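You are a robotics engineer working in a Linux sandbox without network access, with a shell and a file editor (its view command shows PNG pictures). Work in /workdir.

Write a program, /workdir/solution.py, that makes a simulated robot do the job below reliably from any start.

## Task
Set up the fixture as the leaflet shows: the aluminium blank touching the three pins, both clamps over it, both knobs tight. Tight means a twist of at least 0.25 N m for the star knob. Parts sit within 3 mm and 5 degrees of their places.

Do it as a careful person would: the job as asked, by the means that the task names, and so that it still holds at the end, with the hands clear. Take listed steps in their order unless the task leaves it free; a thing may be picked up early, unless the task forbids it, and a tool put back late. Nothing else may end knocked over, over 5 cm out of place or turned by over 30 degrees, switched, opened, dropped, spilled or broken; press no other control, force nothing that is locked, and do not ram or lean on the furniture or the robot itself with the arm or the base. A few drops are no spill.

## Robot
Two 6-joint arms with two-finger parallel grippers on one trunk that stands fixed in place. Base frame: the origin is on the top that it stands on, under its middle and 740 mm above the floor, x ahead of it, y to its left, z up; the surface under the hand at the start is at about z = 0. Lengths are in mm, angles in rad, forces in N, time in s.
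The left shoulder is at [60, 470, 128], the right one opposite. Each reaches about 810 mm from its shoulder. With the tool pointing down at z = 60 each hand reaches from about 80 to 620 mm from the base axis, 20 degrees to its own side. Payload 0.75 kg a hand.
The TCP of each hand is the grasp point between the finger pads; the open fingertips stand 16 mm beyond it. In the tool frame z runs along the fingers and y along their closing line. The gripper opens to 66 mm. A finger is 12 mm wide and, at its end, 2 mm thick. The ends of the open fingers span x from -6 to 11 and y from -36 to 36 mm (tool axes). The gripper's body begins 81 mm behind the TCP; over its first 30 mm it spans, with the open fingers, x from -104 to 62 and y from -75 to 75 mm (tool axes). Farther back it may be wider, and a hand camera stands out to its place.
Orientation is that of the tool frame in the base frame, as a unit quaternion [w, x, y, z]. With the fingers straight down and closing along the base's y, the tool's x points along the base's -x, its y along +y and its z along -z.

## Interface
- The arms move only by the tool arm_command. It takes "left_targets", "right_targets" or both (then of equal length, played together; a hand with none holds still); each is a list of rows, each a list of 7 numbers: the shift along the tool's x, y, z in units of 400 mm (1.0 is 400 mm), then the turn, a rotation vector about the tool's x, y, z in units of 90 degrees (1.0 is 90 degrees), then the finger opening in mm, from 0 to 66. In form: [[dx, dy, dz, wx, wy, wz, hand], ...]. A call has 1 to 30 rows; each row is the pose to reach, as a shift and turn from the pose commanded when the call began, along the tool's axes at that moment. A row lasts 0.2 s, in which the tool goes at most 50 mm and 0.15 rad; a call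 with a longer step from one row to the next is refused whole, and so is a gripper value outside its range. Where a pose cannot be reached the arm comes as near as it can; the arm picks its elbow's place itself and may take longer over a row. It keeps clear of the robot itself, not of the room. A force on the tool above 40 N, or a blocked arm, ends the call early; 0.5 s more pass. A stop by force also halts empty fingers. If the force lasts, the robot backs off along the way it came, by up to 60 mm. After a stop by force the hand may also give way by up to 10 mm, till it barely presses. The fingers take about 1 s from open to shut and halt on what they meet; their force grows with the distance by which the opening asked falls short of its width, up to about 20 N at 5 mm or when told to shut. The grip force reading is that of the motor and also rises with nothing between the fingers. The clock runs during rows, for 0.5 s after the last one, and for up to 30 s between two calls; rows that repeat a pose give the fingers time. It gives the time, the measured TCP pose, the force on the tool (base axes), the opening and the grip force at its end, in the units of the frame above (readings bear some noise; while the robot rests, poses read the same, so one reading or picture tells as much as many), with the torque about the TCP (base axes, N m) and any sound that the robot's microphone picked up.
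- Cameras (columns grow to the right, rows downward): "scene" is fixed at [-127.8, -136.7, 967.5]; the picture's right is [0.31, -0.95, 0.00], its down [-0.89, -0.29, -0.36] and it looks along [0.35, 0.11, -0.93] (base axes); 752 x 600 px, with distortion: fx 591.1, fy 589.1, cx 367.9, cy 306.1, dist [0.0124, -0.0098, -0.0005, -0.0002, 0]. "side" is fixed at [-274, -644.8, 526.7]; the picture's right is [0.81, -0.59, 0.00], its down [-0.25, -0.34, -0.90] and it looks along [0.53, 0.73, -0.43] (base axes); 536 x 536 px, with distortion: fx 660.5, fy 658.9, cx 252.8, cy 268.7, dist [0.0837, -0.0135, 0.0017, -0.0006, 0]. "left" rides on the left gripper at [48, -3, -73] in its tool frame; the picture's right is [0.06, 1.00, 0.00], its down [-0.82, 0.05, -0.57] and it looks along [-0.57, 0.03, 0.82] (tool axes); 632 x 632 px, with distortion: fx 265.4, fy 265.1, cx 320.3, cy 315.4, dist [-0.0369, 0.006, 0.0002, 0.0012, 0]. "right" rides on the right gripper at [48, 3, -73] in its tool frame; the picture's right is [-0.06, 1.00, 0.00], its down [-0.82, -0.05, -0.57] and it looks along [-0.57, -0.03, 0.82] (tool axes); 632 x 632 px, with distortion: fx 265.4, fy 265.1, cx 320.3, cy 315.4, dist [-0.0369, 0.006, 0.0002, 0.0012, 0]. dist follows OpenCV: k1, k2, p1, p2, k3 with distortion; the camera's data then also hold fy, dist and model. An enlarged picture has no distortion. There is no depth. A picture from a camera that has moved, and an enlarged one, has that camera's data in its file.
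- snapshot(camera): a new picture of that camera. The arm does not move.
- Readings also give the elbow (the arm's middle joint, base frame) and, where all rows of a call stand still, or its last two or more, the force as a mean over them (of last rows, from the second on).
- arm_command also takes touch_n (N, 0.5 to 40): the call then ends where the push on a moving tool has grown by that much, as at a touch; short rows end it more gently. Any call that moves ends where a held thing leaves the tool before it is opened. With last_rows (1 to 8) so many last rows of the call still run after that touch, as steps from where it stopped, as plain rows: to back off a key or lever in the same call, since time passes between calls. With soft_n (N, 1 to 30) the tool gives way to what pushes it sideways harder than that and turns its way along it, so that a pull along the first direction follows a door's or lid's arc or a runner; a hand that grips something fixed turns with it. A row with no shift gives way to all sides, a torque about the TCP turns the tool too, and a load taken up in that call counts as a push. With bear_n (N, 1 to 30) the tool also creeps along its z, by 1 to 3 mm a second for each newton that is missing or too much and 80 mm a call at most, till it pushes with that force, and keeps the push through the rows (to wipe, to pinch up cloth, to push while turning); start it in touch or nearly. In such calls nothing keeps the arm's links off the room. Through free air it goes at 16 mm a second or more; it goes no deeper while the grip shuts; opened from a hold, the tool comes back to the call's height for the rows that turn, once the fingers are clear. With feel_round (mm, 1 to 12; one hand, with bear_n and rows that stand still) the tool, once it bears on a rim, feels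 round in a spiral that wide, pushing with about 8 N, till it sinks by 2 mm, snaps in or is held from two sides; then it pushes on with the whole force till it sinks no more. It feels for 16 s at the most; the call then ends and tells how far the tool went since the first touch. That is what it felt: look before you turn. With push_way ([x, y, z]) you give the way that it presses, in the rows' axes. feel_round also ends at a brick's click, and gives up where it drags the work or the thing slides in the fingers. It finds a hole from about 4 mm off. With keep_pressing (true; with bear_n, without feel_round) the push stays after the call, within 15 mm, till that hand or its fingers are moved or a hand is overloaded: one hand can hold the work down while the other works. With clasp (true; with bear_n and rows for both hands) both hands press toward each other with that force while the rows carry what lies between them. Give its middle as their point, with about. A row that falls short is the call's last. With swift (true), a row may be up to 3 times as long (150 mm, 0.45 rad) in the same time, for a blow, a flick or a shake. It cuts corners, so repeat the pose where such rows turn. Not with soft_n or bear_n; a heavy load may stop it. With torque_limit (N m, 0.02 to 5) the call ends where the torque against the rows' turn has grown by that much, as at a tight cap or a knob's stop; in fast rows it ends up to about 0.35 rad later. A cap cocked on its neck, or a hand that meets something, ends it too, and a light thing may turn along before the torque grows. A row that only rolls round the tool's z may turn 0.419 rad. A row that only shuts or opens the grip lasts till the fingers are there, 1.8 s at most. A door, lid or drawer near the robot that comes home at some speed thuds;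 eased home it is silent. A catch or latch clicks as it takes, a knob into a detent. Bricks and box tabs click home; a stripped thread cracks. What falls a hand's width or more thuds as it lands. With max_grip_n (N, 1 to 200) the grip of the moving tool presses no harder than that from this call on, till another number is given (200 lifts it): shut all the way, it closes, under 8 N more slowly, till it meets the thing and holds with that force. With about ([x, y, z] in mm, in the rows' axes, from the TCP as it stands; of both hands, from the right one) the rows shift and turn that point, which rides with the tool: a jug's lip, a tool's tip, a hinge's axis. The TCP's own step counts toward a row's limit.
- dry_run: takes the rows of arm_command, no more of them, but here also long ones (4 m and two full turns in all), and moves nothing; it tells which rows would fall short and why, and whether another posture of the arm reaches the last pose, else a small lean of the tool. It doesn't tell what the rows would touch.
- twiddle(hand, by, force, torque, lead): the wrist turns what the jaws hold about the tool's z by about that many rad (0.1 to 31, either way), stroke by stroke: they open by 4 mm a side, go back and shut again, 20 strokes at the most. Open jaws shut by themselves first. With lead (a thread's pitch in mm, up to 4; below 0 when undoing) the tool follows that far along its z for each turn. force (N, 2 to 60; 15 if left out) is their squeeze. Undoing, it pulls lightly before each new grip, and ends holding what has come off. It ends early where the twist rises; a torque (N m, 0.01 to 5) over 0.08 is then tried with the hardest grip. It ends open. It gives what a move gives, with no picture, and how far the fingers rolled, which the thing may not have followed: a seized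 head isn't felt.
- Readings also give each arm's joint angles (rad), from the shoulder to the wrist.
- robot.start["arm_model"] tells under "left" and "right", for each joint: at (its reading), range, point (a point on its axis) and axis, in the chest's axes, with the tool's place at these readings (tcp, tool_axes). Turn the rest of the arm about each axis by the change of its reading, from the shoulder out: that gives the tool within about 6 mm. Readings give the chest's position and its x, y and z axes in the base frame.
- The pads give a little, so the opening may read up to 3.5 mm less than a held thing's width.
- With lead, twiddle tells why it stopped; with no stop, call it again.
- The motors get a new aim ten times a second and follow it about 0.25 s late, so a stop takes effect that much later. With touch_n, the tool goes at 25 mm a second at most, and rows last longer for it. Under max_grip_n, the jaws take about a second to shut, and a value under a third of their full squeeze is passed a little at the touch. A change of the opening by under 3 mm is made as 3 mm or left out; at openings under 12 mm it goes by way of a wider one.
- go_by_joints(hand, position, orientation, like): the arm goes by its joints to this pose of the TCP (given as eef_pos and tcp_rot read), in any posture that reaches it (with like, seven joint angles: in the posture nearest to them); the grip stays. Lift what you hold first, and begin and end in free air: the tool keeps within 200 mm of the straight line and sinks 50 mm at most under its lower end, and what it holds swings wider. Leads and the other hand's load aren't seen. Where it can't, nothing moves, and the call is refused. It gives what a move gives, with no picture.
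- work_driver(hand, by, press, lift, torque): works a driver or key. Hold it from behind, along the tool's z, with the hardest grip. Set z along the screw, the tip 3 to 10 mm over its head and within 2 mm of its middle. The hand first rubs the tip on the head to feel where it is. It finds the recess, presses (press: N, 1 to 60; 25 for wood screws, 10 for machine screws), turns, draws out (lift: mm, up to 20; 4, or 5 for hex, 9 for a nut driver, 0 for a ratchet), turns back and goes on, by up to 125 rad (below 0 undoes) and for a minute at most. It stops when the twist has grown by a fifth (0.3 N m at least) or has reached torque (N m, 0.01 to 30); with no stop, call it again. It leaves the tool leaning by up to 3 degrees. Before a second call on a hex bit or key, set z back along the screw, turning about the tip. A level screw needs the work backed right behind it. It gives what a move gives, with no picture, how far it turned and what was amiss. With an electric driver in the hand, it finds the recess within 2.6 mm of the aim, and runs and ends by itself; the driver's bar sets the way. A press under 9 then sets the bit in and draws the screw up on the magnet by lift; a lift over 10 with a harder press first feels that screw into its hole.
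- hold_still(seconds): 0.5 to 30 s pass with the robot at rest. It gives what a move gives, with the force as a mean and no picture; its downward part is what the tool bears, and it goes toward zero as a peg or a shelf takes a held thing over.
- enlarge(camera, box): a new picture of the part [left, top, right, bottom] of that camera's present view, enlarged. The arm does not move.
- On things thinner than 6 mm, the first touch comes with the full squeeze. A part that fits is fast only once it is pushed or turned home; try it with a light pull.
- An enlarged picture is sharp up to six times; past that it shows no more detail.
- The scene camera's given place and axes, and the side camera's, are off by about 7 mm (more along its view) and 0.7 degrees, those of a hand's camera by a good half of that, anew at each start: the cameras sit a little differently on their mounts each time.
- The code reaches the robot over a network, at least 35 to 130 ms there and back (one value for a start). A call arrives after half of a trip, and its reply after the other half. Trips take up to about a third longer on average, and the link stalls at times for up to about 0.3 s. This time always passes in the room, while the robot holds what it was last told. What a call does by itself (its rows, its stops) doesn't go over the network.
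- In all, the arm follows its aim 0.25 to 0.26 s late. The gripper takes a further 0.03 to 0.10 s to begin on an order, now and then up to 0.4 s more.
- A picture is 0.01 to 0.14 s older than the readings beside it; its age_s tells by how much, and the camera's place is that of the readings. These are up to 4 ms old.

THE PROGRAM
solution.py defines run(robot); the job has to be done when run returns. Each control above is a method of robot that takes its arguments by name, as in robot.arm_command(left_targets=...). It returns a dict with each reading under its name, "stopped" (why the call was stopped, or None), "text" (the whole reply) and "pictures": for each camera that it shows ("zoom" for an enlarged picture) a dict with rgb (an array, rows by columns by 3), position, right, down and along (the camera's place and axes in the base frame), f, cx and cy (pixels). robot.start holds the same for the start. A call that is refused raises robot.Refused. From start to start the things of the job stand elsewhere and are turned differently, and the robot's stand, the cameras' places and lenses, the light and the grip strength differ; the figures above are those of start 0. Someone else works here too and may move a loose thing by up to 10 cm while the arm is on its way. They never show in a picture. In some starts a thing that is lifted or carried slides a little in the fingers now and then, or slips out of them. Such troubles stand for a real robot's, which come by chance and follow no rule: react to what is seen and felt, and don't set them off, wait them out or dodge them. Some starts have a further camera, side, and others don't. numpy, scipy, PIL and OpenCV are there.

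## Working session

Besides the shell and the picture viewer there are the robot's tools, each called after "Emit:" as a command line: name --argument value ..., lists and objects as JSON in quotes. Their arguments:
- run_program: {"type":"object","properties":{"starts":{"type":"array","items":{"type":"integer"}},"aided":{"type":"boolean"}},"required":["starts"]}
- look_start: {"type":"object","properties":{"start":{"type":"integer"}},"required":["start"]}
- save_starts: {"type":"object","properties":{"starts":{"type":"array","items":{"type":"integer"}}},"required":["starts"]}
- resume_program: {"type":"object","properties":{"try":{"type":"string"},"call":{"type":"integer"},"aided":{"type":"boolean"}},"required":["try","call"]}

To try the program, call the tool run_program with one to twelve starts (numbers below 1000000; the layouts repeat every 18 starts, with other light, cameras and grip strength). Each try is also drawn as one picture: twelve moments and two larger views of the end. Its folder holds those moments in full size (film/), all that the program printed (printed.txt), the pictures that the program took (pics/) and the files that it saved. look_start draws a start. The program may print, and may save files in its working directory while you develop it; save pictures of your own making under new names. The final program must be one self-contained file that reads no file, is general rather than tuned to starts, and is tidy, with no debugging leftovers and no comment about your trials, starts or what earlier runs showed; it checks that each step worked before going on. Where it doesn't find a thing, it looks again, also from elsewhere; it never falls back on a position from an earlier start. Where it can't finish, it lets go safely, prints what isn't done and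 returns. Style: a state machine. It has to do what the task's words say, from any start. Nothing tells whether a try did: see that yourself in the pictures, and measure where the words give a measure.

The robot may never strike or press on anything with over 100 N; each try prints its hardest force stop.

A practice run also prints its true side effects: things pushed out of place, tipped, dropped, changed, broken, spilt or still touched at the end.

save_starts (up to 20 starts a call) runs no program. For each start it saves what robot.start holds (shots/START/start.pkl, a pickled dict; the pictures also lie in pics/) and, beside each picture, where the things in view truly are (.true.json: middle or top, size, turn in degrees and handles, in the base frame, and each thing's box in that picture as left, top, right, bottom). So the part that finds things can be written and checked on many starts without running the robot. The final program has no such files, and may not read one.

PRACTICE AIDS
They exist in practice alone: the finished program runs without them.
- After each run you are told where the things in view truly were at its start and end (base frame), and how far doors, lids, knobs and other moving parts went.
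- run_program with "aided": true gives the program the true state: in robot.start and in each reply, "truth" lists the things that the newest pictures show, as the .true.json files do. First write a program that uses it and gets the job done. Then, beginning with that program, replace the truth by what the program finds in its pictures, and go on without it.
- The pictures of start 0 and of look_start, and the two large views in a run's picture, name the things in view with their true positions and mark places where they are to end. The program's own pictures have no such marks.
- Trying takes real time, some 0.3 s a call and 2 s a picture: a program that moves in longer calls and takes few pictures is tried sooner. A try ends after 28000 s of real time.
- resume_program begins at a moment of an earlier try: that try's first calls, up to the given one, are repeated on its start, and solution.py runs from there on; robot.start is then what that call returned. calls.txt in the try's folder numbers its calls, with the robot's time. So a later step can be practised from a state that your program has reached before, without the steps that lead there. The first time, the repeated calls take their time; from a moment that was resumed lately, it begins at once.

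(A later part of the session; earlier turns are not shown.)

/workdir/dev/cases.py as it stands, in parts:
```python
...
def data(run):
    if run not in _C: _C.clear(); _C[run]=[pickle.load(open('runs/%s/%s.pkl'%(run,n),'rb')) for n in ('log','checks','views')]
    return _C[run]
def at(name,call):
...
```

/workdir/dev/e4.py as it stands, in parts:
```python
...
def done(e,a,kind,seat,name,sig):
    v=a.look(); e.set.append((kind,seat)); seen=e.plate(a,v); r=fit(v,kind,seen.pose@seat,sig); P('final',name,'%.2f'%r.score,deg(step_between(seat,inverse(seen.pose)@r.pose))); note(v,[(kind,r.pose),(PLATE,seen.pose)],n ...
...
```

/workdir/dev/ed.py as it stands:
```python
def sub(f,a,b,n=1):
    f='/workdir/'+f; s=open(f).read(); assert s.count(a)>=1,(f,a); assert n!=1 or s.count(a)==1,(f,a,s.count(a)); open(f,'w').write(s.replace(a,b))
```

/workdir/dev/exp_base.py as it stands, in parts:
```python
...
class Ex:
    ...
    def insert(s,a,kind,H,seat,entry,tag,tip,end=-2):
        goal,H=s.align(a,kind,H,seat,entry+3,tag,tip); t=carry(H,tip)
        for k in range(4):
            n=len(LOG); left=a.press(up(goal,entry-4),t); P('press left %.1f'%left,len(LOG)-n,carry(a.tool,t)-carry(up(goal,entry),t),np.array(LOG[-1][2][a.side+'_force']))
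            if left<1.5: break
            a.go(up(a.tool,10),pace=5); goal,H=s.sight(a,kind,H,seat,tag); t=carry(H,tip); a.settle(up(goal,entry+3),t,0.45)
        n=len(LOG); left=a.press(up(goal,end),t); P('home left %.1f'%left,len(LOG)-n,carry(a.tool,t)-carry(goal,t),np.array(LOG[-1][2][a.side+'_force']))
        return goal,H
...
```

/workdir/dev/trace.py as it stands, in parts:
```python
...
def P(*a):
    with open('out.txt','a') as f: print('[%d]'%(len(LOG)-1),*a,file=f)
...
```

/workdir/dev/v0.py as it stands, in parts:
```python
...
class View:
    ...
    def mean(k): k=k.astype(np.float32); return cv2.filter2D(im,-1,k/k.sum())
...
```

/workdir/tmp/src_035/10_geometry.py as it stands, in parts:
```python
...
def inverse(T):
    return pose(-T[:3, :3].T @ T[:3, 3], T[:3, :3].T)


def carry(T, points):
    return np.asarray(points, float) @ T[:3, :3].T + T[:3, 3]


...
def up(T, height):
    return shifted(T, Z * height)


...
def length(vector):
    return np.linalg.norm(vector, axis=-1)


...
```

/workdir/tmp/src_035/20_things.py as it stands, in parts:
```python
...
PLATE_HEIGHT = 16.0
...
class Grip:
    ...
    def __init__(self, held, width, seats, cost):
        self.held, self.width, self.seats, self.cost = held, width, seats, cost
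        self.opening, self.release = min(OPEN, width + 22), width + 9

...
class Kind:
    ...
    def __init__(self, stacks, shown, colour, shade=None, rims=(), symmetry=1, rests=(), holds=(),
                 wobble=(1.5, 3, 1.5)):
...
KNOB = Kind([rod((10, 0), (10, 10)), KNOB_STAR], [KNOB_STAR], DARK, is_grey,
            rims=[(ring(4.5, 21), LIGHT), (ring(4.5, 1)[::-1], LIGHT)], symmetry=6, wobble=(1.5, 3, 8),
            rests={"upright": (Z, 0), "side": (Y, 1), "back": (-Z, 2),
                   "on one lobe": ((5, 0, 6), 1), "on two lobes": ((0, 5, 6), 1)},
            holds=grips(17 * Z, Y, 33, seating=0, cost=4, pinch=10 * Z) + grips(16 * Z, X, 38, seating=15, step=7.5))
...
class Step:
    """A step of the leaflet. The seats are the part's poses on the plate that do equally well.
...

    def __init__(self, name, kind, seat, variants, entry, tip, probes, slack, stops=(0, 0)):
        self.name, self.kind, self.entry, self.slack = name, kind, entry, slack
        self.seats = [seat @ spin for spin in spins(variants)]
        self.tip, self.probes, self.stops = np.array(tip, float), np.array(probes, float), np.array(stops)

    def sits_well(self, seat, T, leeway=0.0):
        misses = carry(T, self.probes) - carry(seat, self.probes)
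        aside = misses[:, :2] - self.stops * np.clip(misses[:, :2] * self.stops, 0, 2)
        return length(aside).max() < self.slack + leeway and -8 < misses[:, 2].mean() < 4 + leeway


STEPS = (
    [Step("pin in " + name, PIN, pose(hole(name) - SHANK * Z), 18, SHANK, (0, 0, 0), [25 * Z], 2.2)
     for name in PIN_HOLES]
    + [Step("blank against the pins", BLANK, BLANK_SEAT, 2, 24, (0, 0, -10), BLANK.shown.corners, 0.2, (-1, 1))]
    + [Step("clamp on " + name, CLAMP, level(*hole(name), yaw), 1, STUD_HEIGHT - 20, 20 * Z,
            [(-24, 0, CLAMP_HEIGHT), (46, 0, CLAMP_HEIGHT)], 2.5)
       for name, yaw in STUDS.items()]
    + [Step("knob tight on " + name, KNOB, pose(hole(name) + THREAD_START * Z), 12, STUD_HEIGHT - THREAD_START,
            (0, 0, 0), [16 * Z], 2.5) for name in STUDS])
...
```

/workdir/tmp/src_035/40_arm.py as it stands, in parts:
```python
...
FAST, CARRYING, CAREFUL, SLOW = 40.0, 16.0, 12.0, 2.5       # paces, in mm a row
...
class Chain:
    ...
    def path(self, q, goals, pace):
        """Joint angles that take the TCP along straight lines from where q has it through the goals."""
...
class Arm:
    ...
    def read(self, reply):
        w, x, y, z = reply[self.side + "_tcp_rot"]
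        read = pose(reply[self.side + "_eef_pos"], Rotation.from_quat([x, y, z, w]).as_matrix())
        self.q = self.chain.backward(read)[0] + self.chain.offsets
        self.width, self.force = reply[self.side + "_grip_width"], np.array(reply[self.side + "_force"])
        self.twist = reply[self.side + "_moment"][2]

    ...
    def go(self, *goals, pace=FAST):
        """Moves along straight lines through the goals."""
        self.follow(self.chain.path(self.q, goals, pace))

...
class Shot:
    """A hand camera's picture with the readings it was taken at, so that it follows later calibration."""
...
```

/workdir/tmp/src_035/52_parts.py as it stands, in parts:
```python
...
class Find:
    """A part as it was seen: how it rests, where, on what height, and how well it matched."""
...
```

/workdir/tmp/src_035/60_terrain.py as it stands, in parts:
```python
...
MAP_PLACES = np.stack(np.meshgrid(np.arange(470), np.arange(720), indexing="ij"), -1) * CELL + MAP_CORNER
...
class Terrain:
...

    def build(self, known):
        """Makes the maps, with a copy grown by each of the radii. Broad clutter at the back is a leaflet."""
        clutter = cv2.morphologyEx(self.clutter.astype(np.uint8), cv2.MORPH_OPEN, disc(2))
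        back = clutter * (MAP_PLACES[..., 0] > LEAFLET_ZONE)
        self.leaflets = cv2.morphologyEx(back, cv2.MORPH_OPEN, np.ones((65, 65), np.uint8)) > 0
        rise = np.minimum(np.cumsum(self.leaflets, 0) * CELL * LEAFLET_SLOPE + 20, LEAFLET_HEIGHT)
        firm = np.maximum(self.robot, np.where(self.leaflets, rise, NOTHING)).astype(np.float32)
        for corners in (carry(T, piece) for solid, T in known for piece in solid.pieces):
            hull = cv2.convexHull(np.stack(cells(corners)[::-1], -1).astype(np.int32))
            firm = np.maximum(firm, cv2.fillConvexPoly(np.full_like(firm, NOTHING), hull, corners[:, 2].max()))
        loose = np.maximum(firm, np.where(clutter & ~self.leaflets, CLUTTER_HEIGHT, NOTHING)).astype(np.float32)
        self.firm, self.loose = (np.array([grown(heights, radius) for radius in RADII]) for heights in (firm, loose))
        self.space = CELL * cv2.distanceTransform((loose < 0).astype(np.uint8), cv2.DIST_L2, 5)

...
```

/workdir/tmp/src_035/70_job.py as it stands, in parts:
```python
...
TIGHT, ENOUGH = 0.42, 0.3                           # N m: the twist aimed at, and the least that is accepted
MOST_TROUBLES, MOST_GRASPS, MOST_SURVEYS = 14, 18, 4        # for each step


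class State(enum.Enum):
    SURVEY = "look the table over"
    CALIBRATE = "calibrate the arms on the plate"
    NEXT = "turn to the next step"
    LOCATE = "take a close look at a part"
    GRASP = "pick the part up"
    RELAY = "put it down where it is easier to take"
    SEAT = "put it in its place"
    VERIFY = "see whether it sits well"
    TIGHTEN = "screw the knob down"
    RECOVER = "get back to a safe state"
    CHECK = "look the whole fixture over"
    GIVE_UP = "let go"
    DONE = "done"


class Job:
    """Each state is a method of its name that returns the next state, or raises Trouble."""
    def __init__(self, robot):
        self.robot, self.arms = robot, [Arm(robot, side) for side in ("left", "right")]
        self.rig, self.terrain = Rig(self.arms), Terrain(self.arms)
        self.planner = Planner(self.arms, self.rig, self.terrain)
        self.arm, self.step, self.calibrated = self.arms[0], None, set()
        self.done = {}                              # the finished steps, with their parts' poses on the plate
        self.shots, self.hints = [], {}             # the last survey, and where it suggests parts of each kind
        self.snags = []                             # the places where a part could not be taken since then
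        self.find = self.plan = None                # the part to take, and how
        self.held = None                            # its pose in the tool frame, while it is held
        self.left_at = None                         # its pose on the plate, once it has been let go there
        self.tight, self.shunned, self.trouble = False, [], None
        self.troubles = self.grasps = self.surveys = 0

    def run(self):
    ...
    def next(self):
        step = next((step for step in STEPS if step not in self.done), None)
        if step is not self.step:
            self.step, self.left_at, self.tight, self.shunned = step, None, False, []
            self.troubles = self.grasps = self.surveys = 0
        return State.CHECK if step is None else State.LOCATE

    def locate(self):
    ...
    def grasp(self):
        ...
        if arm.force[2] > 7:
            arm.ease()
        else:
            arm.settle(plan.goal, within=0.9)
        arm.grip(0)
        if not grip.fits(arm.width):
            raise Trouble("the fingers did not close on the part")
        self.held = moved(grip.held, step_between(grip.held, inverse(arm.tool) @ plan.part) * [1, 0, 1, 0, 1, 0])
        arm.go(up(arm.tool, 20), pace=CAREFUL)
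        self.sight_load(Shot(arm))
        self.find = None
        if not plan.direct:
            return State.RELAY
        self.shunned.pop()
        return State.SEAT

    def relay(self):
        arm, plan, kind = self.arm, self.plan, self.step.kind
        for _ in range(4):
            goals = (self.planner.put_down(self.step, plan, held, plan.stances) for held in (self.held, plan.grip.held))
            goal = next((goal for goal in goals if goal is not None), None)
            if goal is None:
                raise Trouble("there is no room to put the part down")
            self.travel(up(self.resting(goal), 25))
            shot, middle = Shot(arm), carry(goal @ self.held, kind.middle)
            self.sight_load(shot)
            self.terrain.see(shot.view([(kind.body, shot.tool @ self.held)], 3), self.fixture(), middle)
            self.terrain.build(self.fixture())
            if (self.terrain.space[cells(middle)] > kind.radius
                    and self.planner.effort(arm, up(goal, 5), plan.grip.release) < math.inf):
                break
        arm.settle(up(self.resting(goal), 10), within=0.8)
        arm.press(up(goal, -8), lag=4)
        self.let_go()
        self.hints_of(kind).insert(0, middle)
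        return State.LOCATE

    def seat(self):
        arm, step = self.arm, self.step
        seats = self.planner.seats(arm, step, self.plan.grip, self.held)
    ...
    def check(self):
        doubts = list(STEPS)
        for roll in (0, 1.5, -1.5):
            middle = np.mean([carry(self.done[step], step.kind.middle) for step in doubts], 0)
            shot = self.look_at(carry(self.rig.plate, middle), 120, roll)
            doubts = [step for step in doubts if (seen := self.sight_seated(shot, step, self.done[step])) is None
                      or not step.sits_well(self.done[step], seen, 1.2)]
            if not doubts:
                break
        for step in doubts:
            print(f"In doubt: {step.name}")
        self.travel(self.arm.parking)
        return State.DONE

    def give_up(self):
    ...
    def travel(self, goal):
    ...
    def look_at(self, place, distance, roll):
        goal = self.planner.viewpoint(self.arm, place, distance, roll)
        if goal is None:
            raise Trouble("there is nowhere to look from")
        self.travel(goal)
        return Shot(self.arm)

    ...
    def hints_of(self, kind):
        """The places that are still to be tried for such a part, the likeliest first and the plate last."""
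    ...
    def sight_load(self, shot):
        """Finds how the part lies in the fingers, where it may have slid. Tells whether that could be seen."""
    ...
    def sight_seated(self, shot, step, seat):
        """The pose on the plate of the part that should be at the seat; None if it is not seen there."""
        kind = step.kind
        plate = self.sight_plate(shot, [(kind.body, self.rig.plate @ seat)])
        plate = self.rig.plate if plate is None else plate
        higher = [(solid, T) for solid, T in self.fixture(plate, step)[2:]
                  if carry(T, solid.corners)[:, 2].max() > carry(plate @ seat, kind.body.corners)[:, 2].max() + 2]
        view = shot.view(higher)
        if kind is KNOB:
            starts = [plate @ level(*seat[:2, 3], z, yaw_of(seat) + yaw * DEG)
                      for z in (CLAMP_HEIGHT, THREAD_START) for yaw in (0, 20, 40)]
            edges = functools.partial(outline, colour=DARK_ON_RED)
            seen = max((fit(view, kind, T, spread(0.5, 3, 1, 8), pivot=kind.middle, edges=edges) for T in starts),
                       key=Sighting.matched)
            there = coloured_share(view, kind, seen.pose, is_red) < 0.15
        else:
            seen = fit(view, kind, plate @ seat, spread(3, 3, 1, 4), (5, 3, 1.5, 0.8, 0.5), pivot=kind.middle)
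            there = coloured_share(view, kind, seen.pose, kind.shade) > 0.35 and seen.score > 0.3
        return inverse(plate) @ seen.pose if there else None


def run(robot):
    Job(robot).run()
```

View /workdir/tmp/g.png

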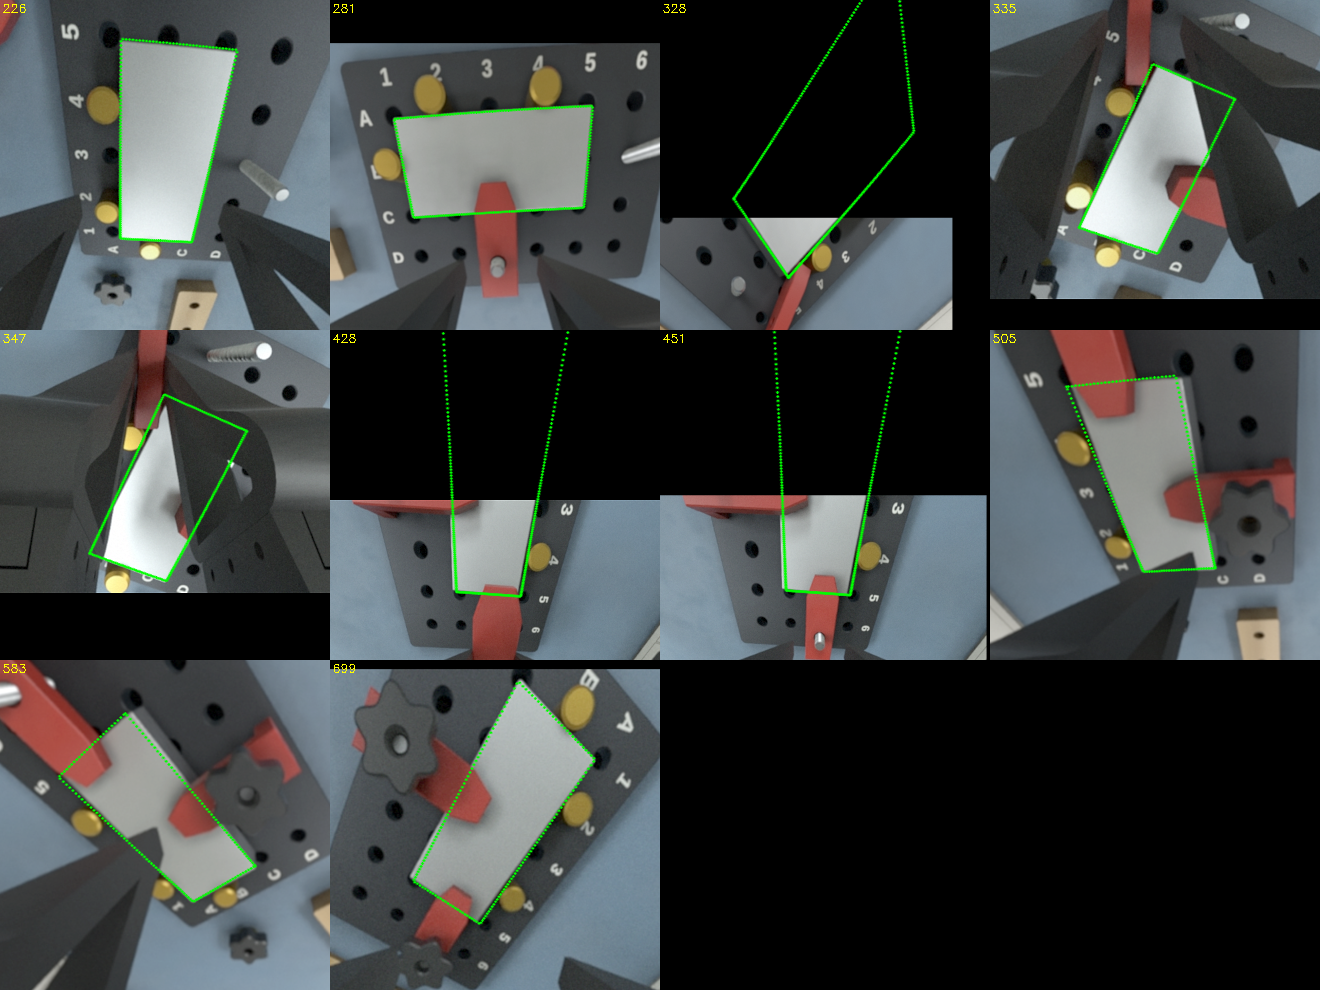

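```bash
cd /workdir && cat dev/trace.py | cut -c1-220 | head -120; grep -l "turns without" runs/*/out.txt | head; grep -h "stiff but" runs/03*/out.txt | head
```

```text
# ---- development tracing
import pickle, time as _time, traceback as _tb
np.set_printoptions(precision=1,suppress=True,linewidth=200)
LOG=[]; REPLAY=None; KEEP=True
def P(*a):
    with open('out.txt','a') as f: print('[%d]'%(len(LOG)-1),*a,file=f)
def deg(s): s=np.array(s,float); s[3:]/=DEG; return s
def _pack(r):
    if not r.get('pictures'): return r
    return {**r,'pictures':{k:{**p,'rgb':cv2.imencode('.png',np.asarray(p['rgb']))[1].tobytes()} for k,p in r['pictures'].items()}}
def _unpack(r):
    if not r.get('pictures'): return r
    return {**r,'pictures':{k:{**p,'rgb':cv2.imdecode(np.frombuffer(p['rgb'],np.uint8),1)} for k,p in r['pictures'].items()}}
class Rec:
    def __init__(s,r):
        s._r=r; s.Refused=r.Refused
        if not LOG: s.start=r.start; LOG.append(('start',{},_pack(s.start)))
    def __getattr__(s,n):
        def g(**kw):
            try: r=getattr(s._r,n)(**kw)
            except s.Refused as e: LOG.append(('refused',kw,{})); raise
            LOG.append((n,kw,_pack(r) if n=='snapshot' else {**r,'pictures':{}}))
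            if n=='snapshot':
                for p in r['pictures'].values(): p['_t']=len(LOG)-1
            if r.get('stopped'): P('STOPPED',r['stopped'][:110])
            if n=='dry_run' and 'fall short' in r['text']: P('dry',r['text'][:150].replace('\n',' '))
            if n=='arm_command' and 'out of reach' in r['text']: P('SHORT',r['text'][r['text'].index('out of reach'):][:160].replace('\n',' '))
            return r
        return g
import io, zlib
CHECKS=[]
class _Out(pickle.Pickler):
    def persistent_id(s,o):
        if isinstance(o,type) and globals().get(o.__name__) is o and o.__name__!='Rotation': return ('name',o.__name__)
        if isinstance(o,Rec): return ('robot',0)
        if isinstance(o,Kind): return ('name',NAMES[o].upper())
        if isinstance(o,Step): return ('step',STEPS.index(o))
        if isinstance(o,dict) and '_t' in o: return ('pic',o['_t'])
        if isinstance(o,np.ndarray) and o.dtype==np.float32 and o.size>1e5: return ('none',0)
class _In(pickle.Unpickler):
    def persistent_load(s,p):
        k,v=p
        if k=='pic': return {**list(_unpack(LOG[v][2])['pictures'].values())[0],'_t':v}
        return globals()[v] if k=='name' else s.robot if k=='robot' else STEPS[v] if k=='step' else None
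def checkpoint(job,name):
    f=io.BytesIO(); _Out(f).dump({**job.__dict__,'trouble':None}); CHECKS.append((len(LOG)-1,name,zlib.compress(f.getvalue(),1)))
def restore(robot,folder,call,name=None):
    LOG[:]=pickle.load(open('/workdir/runs/%s/log.pkl'%folder,'rb'))[:call+1]
    _,name,data=[c for c in pickle.load(open('/workdir/runs/%s/checks.pkl'%folder,'rb')) if c[0]==call and name in (None,c[1])][0]
    rec=Rec(robot); rec.start=_unpack(LOG[0][2]); job=Job(rec)
    u=_In(io.BytesIO(zlib.decompress(data))); u.robot=rec; job.__dict__.update(u.load())
    job.terrain.robot=Terrain(job.arms).robot
    if job.rig.plate is not None: job.terrain.build(job.fixture())
    def first(): del job.survey; return State[name.upper()]
    job.survey=first
    return job
NAMES={PIN:'pin',BLANK:'blank',CLAMP:'clamp',KNOB:'knob',PLATE:'plate'}
def note(view,items,name,zoom=1.3):
    im=(255*(view.rgb[:,:,::-1]/255)**0.75).astype(np.uint8)
    im=cv2.resize(im,None,fx=zoom,fy=zoom,interpolation=cv2.INTER_CUBIC)
    for k,T in items:
        for p in (view.project(carry(T,outline(view,k,T)[0]))+0.5)*zoom-0.5:
            if np.abs(p).max()<5000: cv2.circle(im,tuple(np.int32(p*16)),11,(0,255,0),-1,cv2.LINE_AA,4)
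    cv2.imwrite('n%04d_%s.jpg'%(len(LOG)-1,name),im[:int(im.shape[0]*0.7)])
def wrap_method(cls,name,after):
    f=getattr(cls,name)
    def g(self,*a,**k):
        n=len(LOG); r=f(self,*a,**k); after(self,r,len(LOG)-n,*a,**k); return r
    setattr(cls,name,g)
def _state(name):
    f=getattr(Job,name)
    def g(self):
        t=[l[2]['time_s'] for l in LOG[-30:] if 'time_s' in l[2]]
        P('==',name.upper(),self.step.name if self.step else '',self.arm.side,'t=%d'%(t[-1] if t else 0))
        checkpoint(self,name)
        try: return f(self)
        except Exception as e: P('!!',type(e).__name__,str(e)[:150]); raise
    setattr(Job,name,g)
for _s in State:
    if _s is not State.DONE: _state(_s.name.lower())
def _parts(self,r,n,shot,kind,near=None,within=None):
    P(' parts',NAMES[kind],[(f.rest,*np.round(f.place).astype(int).tolist(),round(float(f.score),2),f.floor) for f in r if f.score>0.4][:4])
    if near is not None: note(shot.view(),[(kind,f.pose) for f in r[:2]],'find')
    VIEWS.append(dict(call=len(LOG)-1,shot=_shot(shot),kind=NAMES[kind],near=near,within=within,plate=self.rig.plate,done={s.name:T for s,T in self.done.items()}))
VIEWS=[]
def _shot(shot): return dict(index=shot.picture['_t'],side=shot.arm.side,tool=shot.tool,mount=shot.arm.mount,width=shot.width)
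wrap_method(Job,'loose_parts',_parts)
_fit=fit; FITS=[]
def fit(view,kind,start,*a,**k):
    r=_fit(view,kind,start,*a,**k); FITS[:]=[f for f in FITS[-30:] if f[0] is view]+[(view,kind,start,r)]; return r
def _load(self,r,n,shot):
    view,kind,start,seen=([f for f in FITS if f[3].pose is self.held] or FITS[:1])[-1]
    P(' load %.2f'%seen.score if r else ' !! load unseen',deg(step_between(start,seen.pose)),'vs plan',deg(step_between(self.plan.grip.held,seen.pose)),'w',shot.width); note(view,[(kind,seen.pose)],'load')
wrap_method(Job,'sight_load',_load)
def _seated(self,r,n,shot,step,seat):
    view,kind,start,seen=max(FITS[-6:],key=lambda f:f[3].matched()) if step.kind is KNOB else FITS[-1]
    P(' seated',step.name,'%.2f'%seen.score,'share %.2f'%coloured_share(view,kind,seen.pose,is_red if kind is KNOB else kind.shade),deg(step_between(start,seen.pose)),'z %.1f'%(r[2,3] if r is not None else 0),None if r i
wrap_method(Job,'sight_seated',_seated)
_sp=Rig.see_plate
def _see_plate(self,arm,seen):
    P(' plate %.2f'%seen.score,seen.count,deg(step_between(self.plate,seen.pose)) if self.plate is not None else seen.pose[:3,3]); return _sp(self,arm,seen)
Rig.see_plate=_see_plate
wrap_method(Job,'sight_plate',lambda self,r,n,*a:r is None and P(' no plate'))
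wrap_method(Rig,'see_fingers',lambda self,r,n,*a:P(' fingers',r))
wrap_method(Arm,'press',lambda self,r,n,goal,tip=PINCH,**k:P(' press',n,carry(self.tool,tip)-carry(goal,tip),'strain %.1f'%self.strain,'F',self.force))
wrap_method(Arm,'settle',lambda self,r,n,goal,tip=PINCH,within=0:P(' settle',n,carry(self.tool,tip)-carry(goal,tip)))
wrap_method(Arm,'roll',lambda self,r,n,angle,**k:P(' roll %.2f -> %.2f twist %.2f w %.1f'%(angle,self.q[5],self.twist,self.width),self.force))
def _plan(self,r,n,*a):
    global LASTFIND; LASTFIND=a[1]
    if r: P(' plan',r.arm.side,'direct' if r.direct else 'relay','w',r.grip.width,'o',r.opening,'c',r.grip.cost,'tilt %d'%(angle_between(r.goal[:3,2],-Z)/DEG),'at',r.goal[:3,3],'q',r.arm.chain.backward(r.goal)[0],'effort
wrap_method(Planner,'grasp',_plan)
wrap_method(Planner,'route',lambda self,r,n,arm,goal,load:len(load) and P(' route',np.array([T[:3,3] for T in r[::2]]).round().astype(int).tolist()))
wrap_method(Planner,'put_down',lambda self,r,n,*a:P(' put down',None if r is None else (r[:3,3],r[2,:3])))
def _map(self,r,n):
    t=self.terrain; cv2.imwrite('map%04d.png'%len(LOG),np.dstack([np.clip(t.firm[2]+40,0,255),np.clip(t.loose[2]+40,0,255),np.clip(t.loose[2]+40,0,255)])[::-1,::-1].astype(np.uint8))
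wrap_method(Job,'map_survey',_map)
def run(robot):
    global JOB
    t0=_time.process_time()
    try: JOB=restore(robot,*REPLAY) if REPLAY else Job(Rec(robot)); JOB.run()
```

```bash
cd /workdir && cat > tmp/s21.py <<'EOF'
exec(open('/workdir/dev/cases.py').read())
import re
for d in sorted(glob.glob('runs/03[2-6]_start*')):
    run=d[5:]
    try: t=open(d+'/out.txt').read()
    except: continue
    m=re.search(r'\[(\d+)\] == CHECK',t)
    if not m: continue
    L,C,V=data(run); c0=int(m.group(1))
    out=[]
    for i in [i for i,l in enumerate(L) if l[0]=='snapshot' and i>c0][:1]:
        J,s,_=at(run,i)
        for step in STEPS[3:6]:
            seat=J.done[step]; seen=J.sight_seated(s,step,seat)
            if seen is None: out.append('None'); continue
            misses = carry(seen, step.probes) - carry(seat, step.probes)
            aside = misses[:, :2] - step.stops * np.clip(misses[:, :2] * step.stops, 0, 2)
            out.append('%.1f/%.1f'%(length(aside).max(),misses[:,2].mean()))
    print(run[:3],run[9:],' '.join(out),end=' | ',flush=True)
EOF
python3 tmp/s21.py
```

```text
032 311 0.0/-0.6 1.3/0.0 1.0/-0.5 | 032 312 0.0/0.1 1.0/-0.7 1.0/0.0 | 032 313 0.0/-0.4 1.3/-0.5 0.9/-0.7 | 032 314 0.0/-0.3 0.8/-0.3 0.6/0.8 | 032 315 0.0/-0.1 0.7/-0.6 1.0/0.4 | 032 316 1.1/0.1 0.7/0.2 1.1/0.6 | 032 317 0.0/-0.4 0.6/-0.8 0.6/-0.4 | 032 318 0.0/-0.3 0.9/1.3 1.8/0.7 | 032 320 0.1/0.0 0.5/0.9 3.3/1.8 | 032 322 0.0/0.8 1.3/-0.3 0.8/1.5 | 033 316 0.0/0.1 0.7/0.4 1.3/0.4 | 033 333 0.0/-0.1 0.6/-0.4 0.6/0.3 | 033 334 0.0/-0.1 0.5/0.2 1.1/0.2 | 033 335 0.0/-0.4 0.3/-0.8 0.5/-0.2 | 033 336 0.0/0.2 1.0/1.4 2.6/1.4 | 033 337 0.0/0.4 1.3/-0.9 0.6/0.6 | 033 338 0.0/-0.1 1.4/1.9 1.9/1.6 | 033 339 0.0/0.3 1.0/-0.8 1.0/-0.4 | 033 340 0.0/-0.6 0.8/-0.4 0.7/-0.5 | 034 335 0.0/-0.4 1.2/-0.7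 0.9/-0.6 | 034 341 0.0/0.9 1.0/-0.4 1.9/1.0 | 034 342 0.0/-0.9 0.9/-0.8 1.1/-0.9 | 034 343 0.2/0.8 0.6/-1.2 0.9/-0.3 | 034 344 0.0/-0.2 0.6/-0.6 0.6/0.1 | 034 346 0.0/0.0 0.8/0.4 1.0/-0.2 | 034 347 0.0/0.7 0.8/-1.1 1.2/0.5 | 034 348 0.0/0.5 0.8/0.5 1.1/1.7 | 034 349 0.0/-0.4 1.1/-0.6 0.7/-0.6 | 035 345 0.2/-0.5 2.5/-1.0 1.9/1.1 | 035 350 0.0/0.4 2.0/0.7 0.8/-0.6 | 035 351 0.0/-0.3 0.7/-0.3 1.5/0.7 | 035 352 0.0/-0.0 0.2/-0.5 0.8/-0.0 | 035 353 0.0/-0.1 0.6/-0.8 0.9/-0.6 | 035 354 0.0/-0.3 0.7/0.9 2.5/1.3 | 035 355 0.0/-0.9 1.4/-0.7 1.2/-0.9 | 035 356 0.0/0.0 0.5/0.8 1.0/1.8 | 035 357 0.0/0.0 1.2/-0.7 1.1/-0.9 | 035 358 0.0/0.1 0.8/-0.6 2.1/1.5 | 036 360 0.0/-0.6 1.2/-0.8 1.3/-0.8 | 036 361 0.2/-0.2 1.1/-1.0 0.8/-1.5 | 036 362 0.0/0.9 1.2/-0.6 0.8/0.6 | 036 363 0.0/-0.3 1.3/-1.2 1.2/1.1 | 036 364 0.0/0.3 0.5/-0.1 1.5/0.5 | 036 365 0.0/-0.5 1.5/-1.3 1.5/-1.1 | 036 366 3.1/0.5 0.5/-0.5 1.2/1.8 | 036 367 0.0/-0.1 0.8/-0.5 1.1/-0.7 | 036 368 0.0/-0.6 0.5/-0.7 0.4/-0.7 | 036 369 0.0/-0.8 1.0/-1.3 1.1/0.3 | 
```

```bash
cd /workdir && grep -h "left the tool" runs/0*/out.txt -B0 | wc -l; for f in runs/0[23]*/out.txt; do awk '/== /{s=$3" "$4} /!! Stopped.*left the tool/{print s}' $f; done | sort | uniq -c; cat dev/ed.py; tail -n 12 dev/trace.py | cut -c1-200; cat dev/drops.py | cut -c1-200
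```

```text
126
      4 GRASP blank
      3 GRASP clamp
      2 GRASP pin
      2 RELAY clamp
      9 SEAT blank
      8 SEAT clamp
     11 SEAT pin
def sub(f,a,b,n=1):
    f='/workdir/'+f; s=open(f).read(); assert s.count(a)>=1,(f,a); assert n!=1 or s.count(a)==1,(f,a,s.count(a)); open(f,'w').write(s.replace(a,b))
wrap_method(Planner,'grasp',_plan)
wrap_method(Planner,'route',lambda self,r,n,arm,goal,load:len(load) and P(' route',np.array([T[:3,3] for T in r[::2]]).round().astype(int).tolist()))
wrap_method(Planner,'put_down',lambda self,r,n,*a:P(' put down',None if r is None else (r[:3,3],r[2,:3])))
def _map(self,r,n):
    t=self.terrain; cv2.imwrite('map%04d.png'%len(LOG),np.dstack([np.clip(t.firm[2]+40,0,255),np.clip(t.loose[2]+40,0,255),np.clip(t.loose[2]+40,0,255)])[::-1,::-1].astype(np.uint8))
wrap_method(Job,'map_survey',_map)
def run(robot):
    global JOB
    t0=_time.process_time()
    try: JOB=restore(robot,*REPLAY) if REPLAY else Job(Rec(robot)); JOB.run()
    except Exception: P(_tb.format_exc())
    P('cpu %.0f'%(_time.process_time()-t0)); pickle.dump(LOG,open('log.pkl','wb')); pickle.dump(VIEWS,open('views.pkl','wb')); pickle.dump(CHECKS,open('checks.pkl','wb'))
# ---- development only: lets parts fall during the carry, to practise the recovery
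DROP_P={PIN:0.2,BLANK:0.45,CLAMP:0.35,KNOB:0.6}; DROPPED=set(); CARRY=[False]; RNG=[None]
_travel=Job.travel
def _travel2(self,goal):
    if RNG[0] is None: RNG[0]=np.random.default_rng(int(np.asarray(self.robot.start['pictures']['left']['rgb']).sum())%100000)
    key=self.step
    CARRY[0]=self.held is not None and key not in DROPPED and self.plan.direct
    if CARRY[0]: DROPPED.add(key); CARRY[0]=RNG[0].random()<DROP_P[key.kind]
    try: return _travel(self,goal)
    finally: CARRY[0]=False
Job.travel=_travel2
_send=Arm.send
def _send2(self,commands,**o):
    if not CARRY[0] or len(commands)<10: return _send(self,commands,**o)
    over=[k for k in range(1,len(commands)-4) if (np.abs(carry(inverse(JOB.rig.plate),self.chain.forward(commands[k+2])[:3,3])[:2])<PLATE_HALF+15).all()]
    if not over: return _send(self,commands,**o)
    CARRY[0]=False; k=int(RNG[0].choice(over[:max(1,len(over)*2//3)]))+2
    kw=self.rows(commands[:min(k,27)+1]+[commands[min(k,27)]]*3); rows=kw[self.side+'_targets']
    for r in rows[-3:]: r[6]=min(66,self.width+8)
    self.read(self.robot.arm_command(**kw)); self.grip(0)
    P('!! DROPPED at',carry(inverse(JOB.rig.plate),self.tool[:3,3]),'row',k,'of',len(commands))
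    raise Stopped('dropped on purpose')
Arm.send=_send2
```

```bash
cd /workdir && cat > tmp/e.py <<'EOF'
import sys; sys.path.insert(0,'/workdir/dev')
from ed import sub
f='src/20_things.py'
sub(f,'''    def __init__(self, name, kind, seat, variants, entry, tip, probes, slack, stops=(0, 0)):
        self.name, self.kind, self.entry, self.slack = name, kind, entry, slack
''','''    def __init__(self, what, site, kind, seat, variants, entry, tip, probes, slack, stops=(0, 0)):
        self.name, self.site, self.kind, self.entry, self.slack = f"{what} {site}", site, kind, entry, slack
''')
sub(f,'Step("pin in " + name,','Step("pin in", name,')
sub(f,'Step("blank against the pins",','Step("blank against", "the pins",')
sub(f,'Step("clamp on " + name,','Step("clamp on", name,')
sub(f,'Step("knob tight on " + name,','Step("knob tight on", name,')
f='src/60_terrain.py'
sub(f,'''    def build(self, known):
''','''    def occupy(self, place, radius):
        self.clutter |= length(MAP_PLACES - place[:2]) < radius

    def build(self, known):
''')
f='src/70_job.py'
sub(f,'''MOST_TROUBLES, MOST_GRASPS, MOST_SURVEYS = 14, 18, 4        # for each step
''','''MOST_TROUBLES, MOST_GRASPS, MOST_SURVEYS = 14, 18, 4        # for each step
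MOST_REPAIRS = 3
''')
sub(f,'''    CHECK = "look the whole fixture over"
''','''    CHECK = "look the whole fixture over, before each knob and at the end"
''')
sub(f,'''        self.shots, self.hints = [], {}             # the last''','''        self.undo = {}                              # the same for a part that has shifted and those put on after it
        self.shots, self.hints = [], {}             # the last''')
sub(f,'''        self.tight, self.shunned, self.trouble = False, [], None
        self.troubles = self.grasps = self.surveys = 0
''','''        self.tight, self.checked, self.shunned, self.trouble = False, False, [], None
        self.troubles = self.grasps = self.surveys = self.repairs = 0
''')
sub(f,'''        step = next((step for step in STEPS if step not in self.done), None)
        if step is not self.step:
            self.step, self.left_at, self.tight, self.shunned = step, None, False, []
            self.troubles = self.grasps = self.surveys = 0
        return State.CHECK if step is None else State.LOCATE
''','''        step = next(itertools.chain(reversed(self.undo), (step for step in STEPS if step not in self.done)), None)
        if step is not self.step:
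            self.step, self.left_at, self.tight, self.checked, self.shunned = step, None, False, False, []
            self.troubles = self.grasps = self.surveys = 0
        if step in self.undo:
            self.done.pop(step, None)
            self.find = Find(step.kind, "upright", self.rig.plate @ self.undo[step], PLATE_HEIGHT, 1.0)
            return State.GRASP
        return State.CHECK if step is None or step.kind is KNOB and not self.checked else State.LOCATE
''')
sub(f,'''        arm.go(up(arm.tool, 20), pace=CAREFUL)
        self.sight_load(Shot(arm))
        self.find = None
        if not plan.direct:
''','''        self.undo.pop(self.step, None)
        arm.go(up(arm.tool, 20), pace=CAREFUL)
        self.sight_load(Shot(arm))
        self.find = None
        if self.undo or not plan.direct:
''')
sub(f,'''        self.hints_of(kind).insert(0, middle)
        return State.LOCATE
''','''        self.hints_of(kind).insert(0, middle)
        if self.undo:
            self.terrain.occupy(middle, kind.radius)
        return State.NEXT
''')
sub(f,'''                return State.RELAY
        if self.held is not None or self.find is not None:
''','''                return State.RELAY
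            self.checked = False
        if self.held is not None or self.find is not None:
''')
sub(f,'''        doubts = list(STEPS)
        for roll in (0, 1.5, -1.5):
            middle = np.mean([carry(self.done[step], step.kind.middle) for step in doubts], 0)
            shot = self.look_at(carry(self.rig.plate, middle), 120, roll)
            doubts = [step for step in doubts if (seen := self.sight_seated(shot, step, self.done[step])) is None
                      or not step.sits_well(self.done[step], seen, 1.2)]
            if not doubts:
                break
        for step in doubts:
            print(f"In doubt: {step.name}")
        self.travel(self.arm.parking)
        return State.DONE
''','''        self.checked = True
        doubts = self.sight_fixture()
        if self.step is None:
            for step in doubts:
                print(f"In doubt: {step.name}")
            self.travel(self.arm.parking)
            return State.DONE
        clamped = any(step.kind is KNOB for step in self.done)
        free = [step for step in STEPS if step in self.done and (not clamped or step.site == self.step.site)]
        shifted_steps = [step for step in free if doubts.get(step) is not None]
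        if shifted_steps and self.repairs < MOST_REPAIRS:
            self.repairs += 1
            self.undo = {step: self.done[step] for step in free[free.index(shifted_steps[0]):]}
        return State.NEXT
''')
sub(f,'''        return inverse(plate) @ seen.pose if there else None
''','''        return inverse(plate) @ seen.pose if there else None

    def sight_fixture(self):
        """The finished steps whose parts look amiss from three sides, with their poses, or None if not seen."""
        doubts = self.done
        for roll in (0, 1.5, -1.5):
            middle = np.mean([carry(self.done[step], step.kind.middle) for step in doubts], 0)
            shot = self.look_at(carry(self.rig.plate, middle), 120, roll)
            doubts = {step: seen for step in doubts for seen in [self.sight_seated(shot, step, self.done[step])]
                      if seen is None or not step.sits_well(self.done[step], seen, 0.7)}
            if not doubts:
                break
        return doubts
''')
sub(f,'shifted_steps','astray',3)
EOF
python3 tmp/e.py
cat > dev/shove.py <<'EOF'
# ---- development only: reports the blank (first check) and the B6 clamp (before the second knob) as shifted
_sf=Job.sight_fixture; FAKED=set()
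def _sf2(self):
    d=dict(_sf(self)); P(' doubts',[s.name for s in d])
    if self.step is not None and self.step not in FAKED:
        FAKED.add(self.step); s=STEPS[3] if self.step is STEPS[6] else STEPS[5]
        d[s]=self.done[s]; P('!! FAKED',s.name)
    return d
Job.sight_fixture=_sf2
EOF
dev/build.sh dev/trace.py dev/shove.py; awk 'length>120' src/*.py
```

```text
(no output)
```

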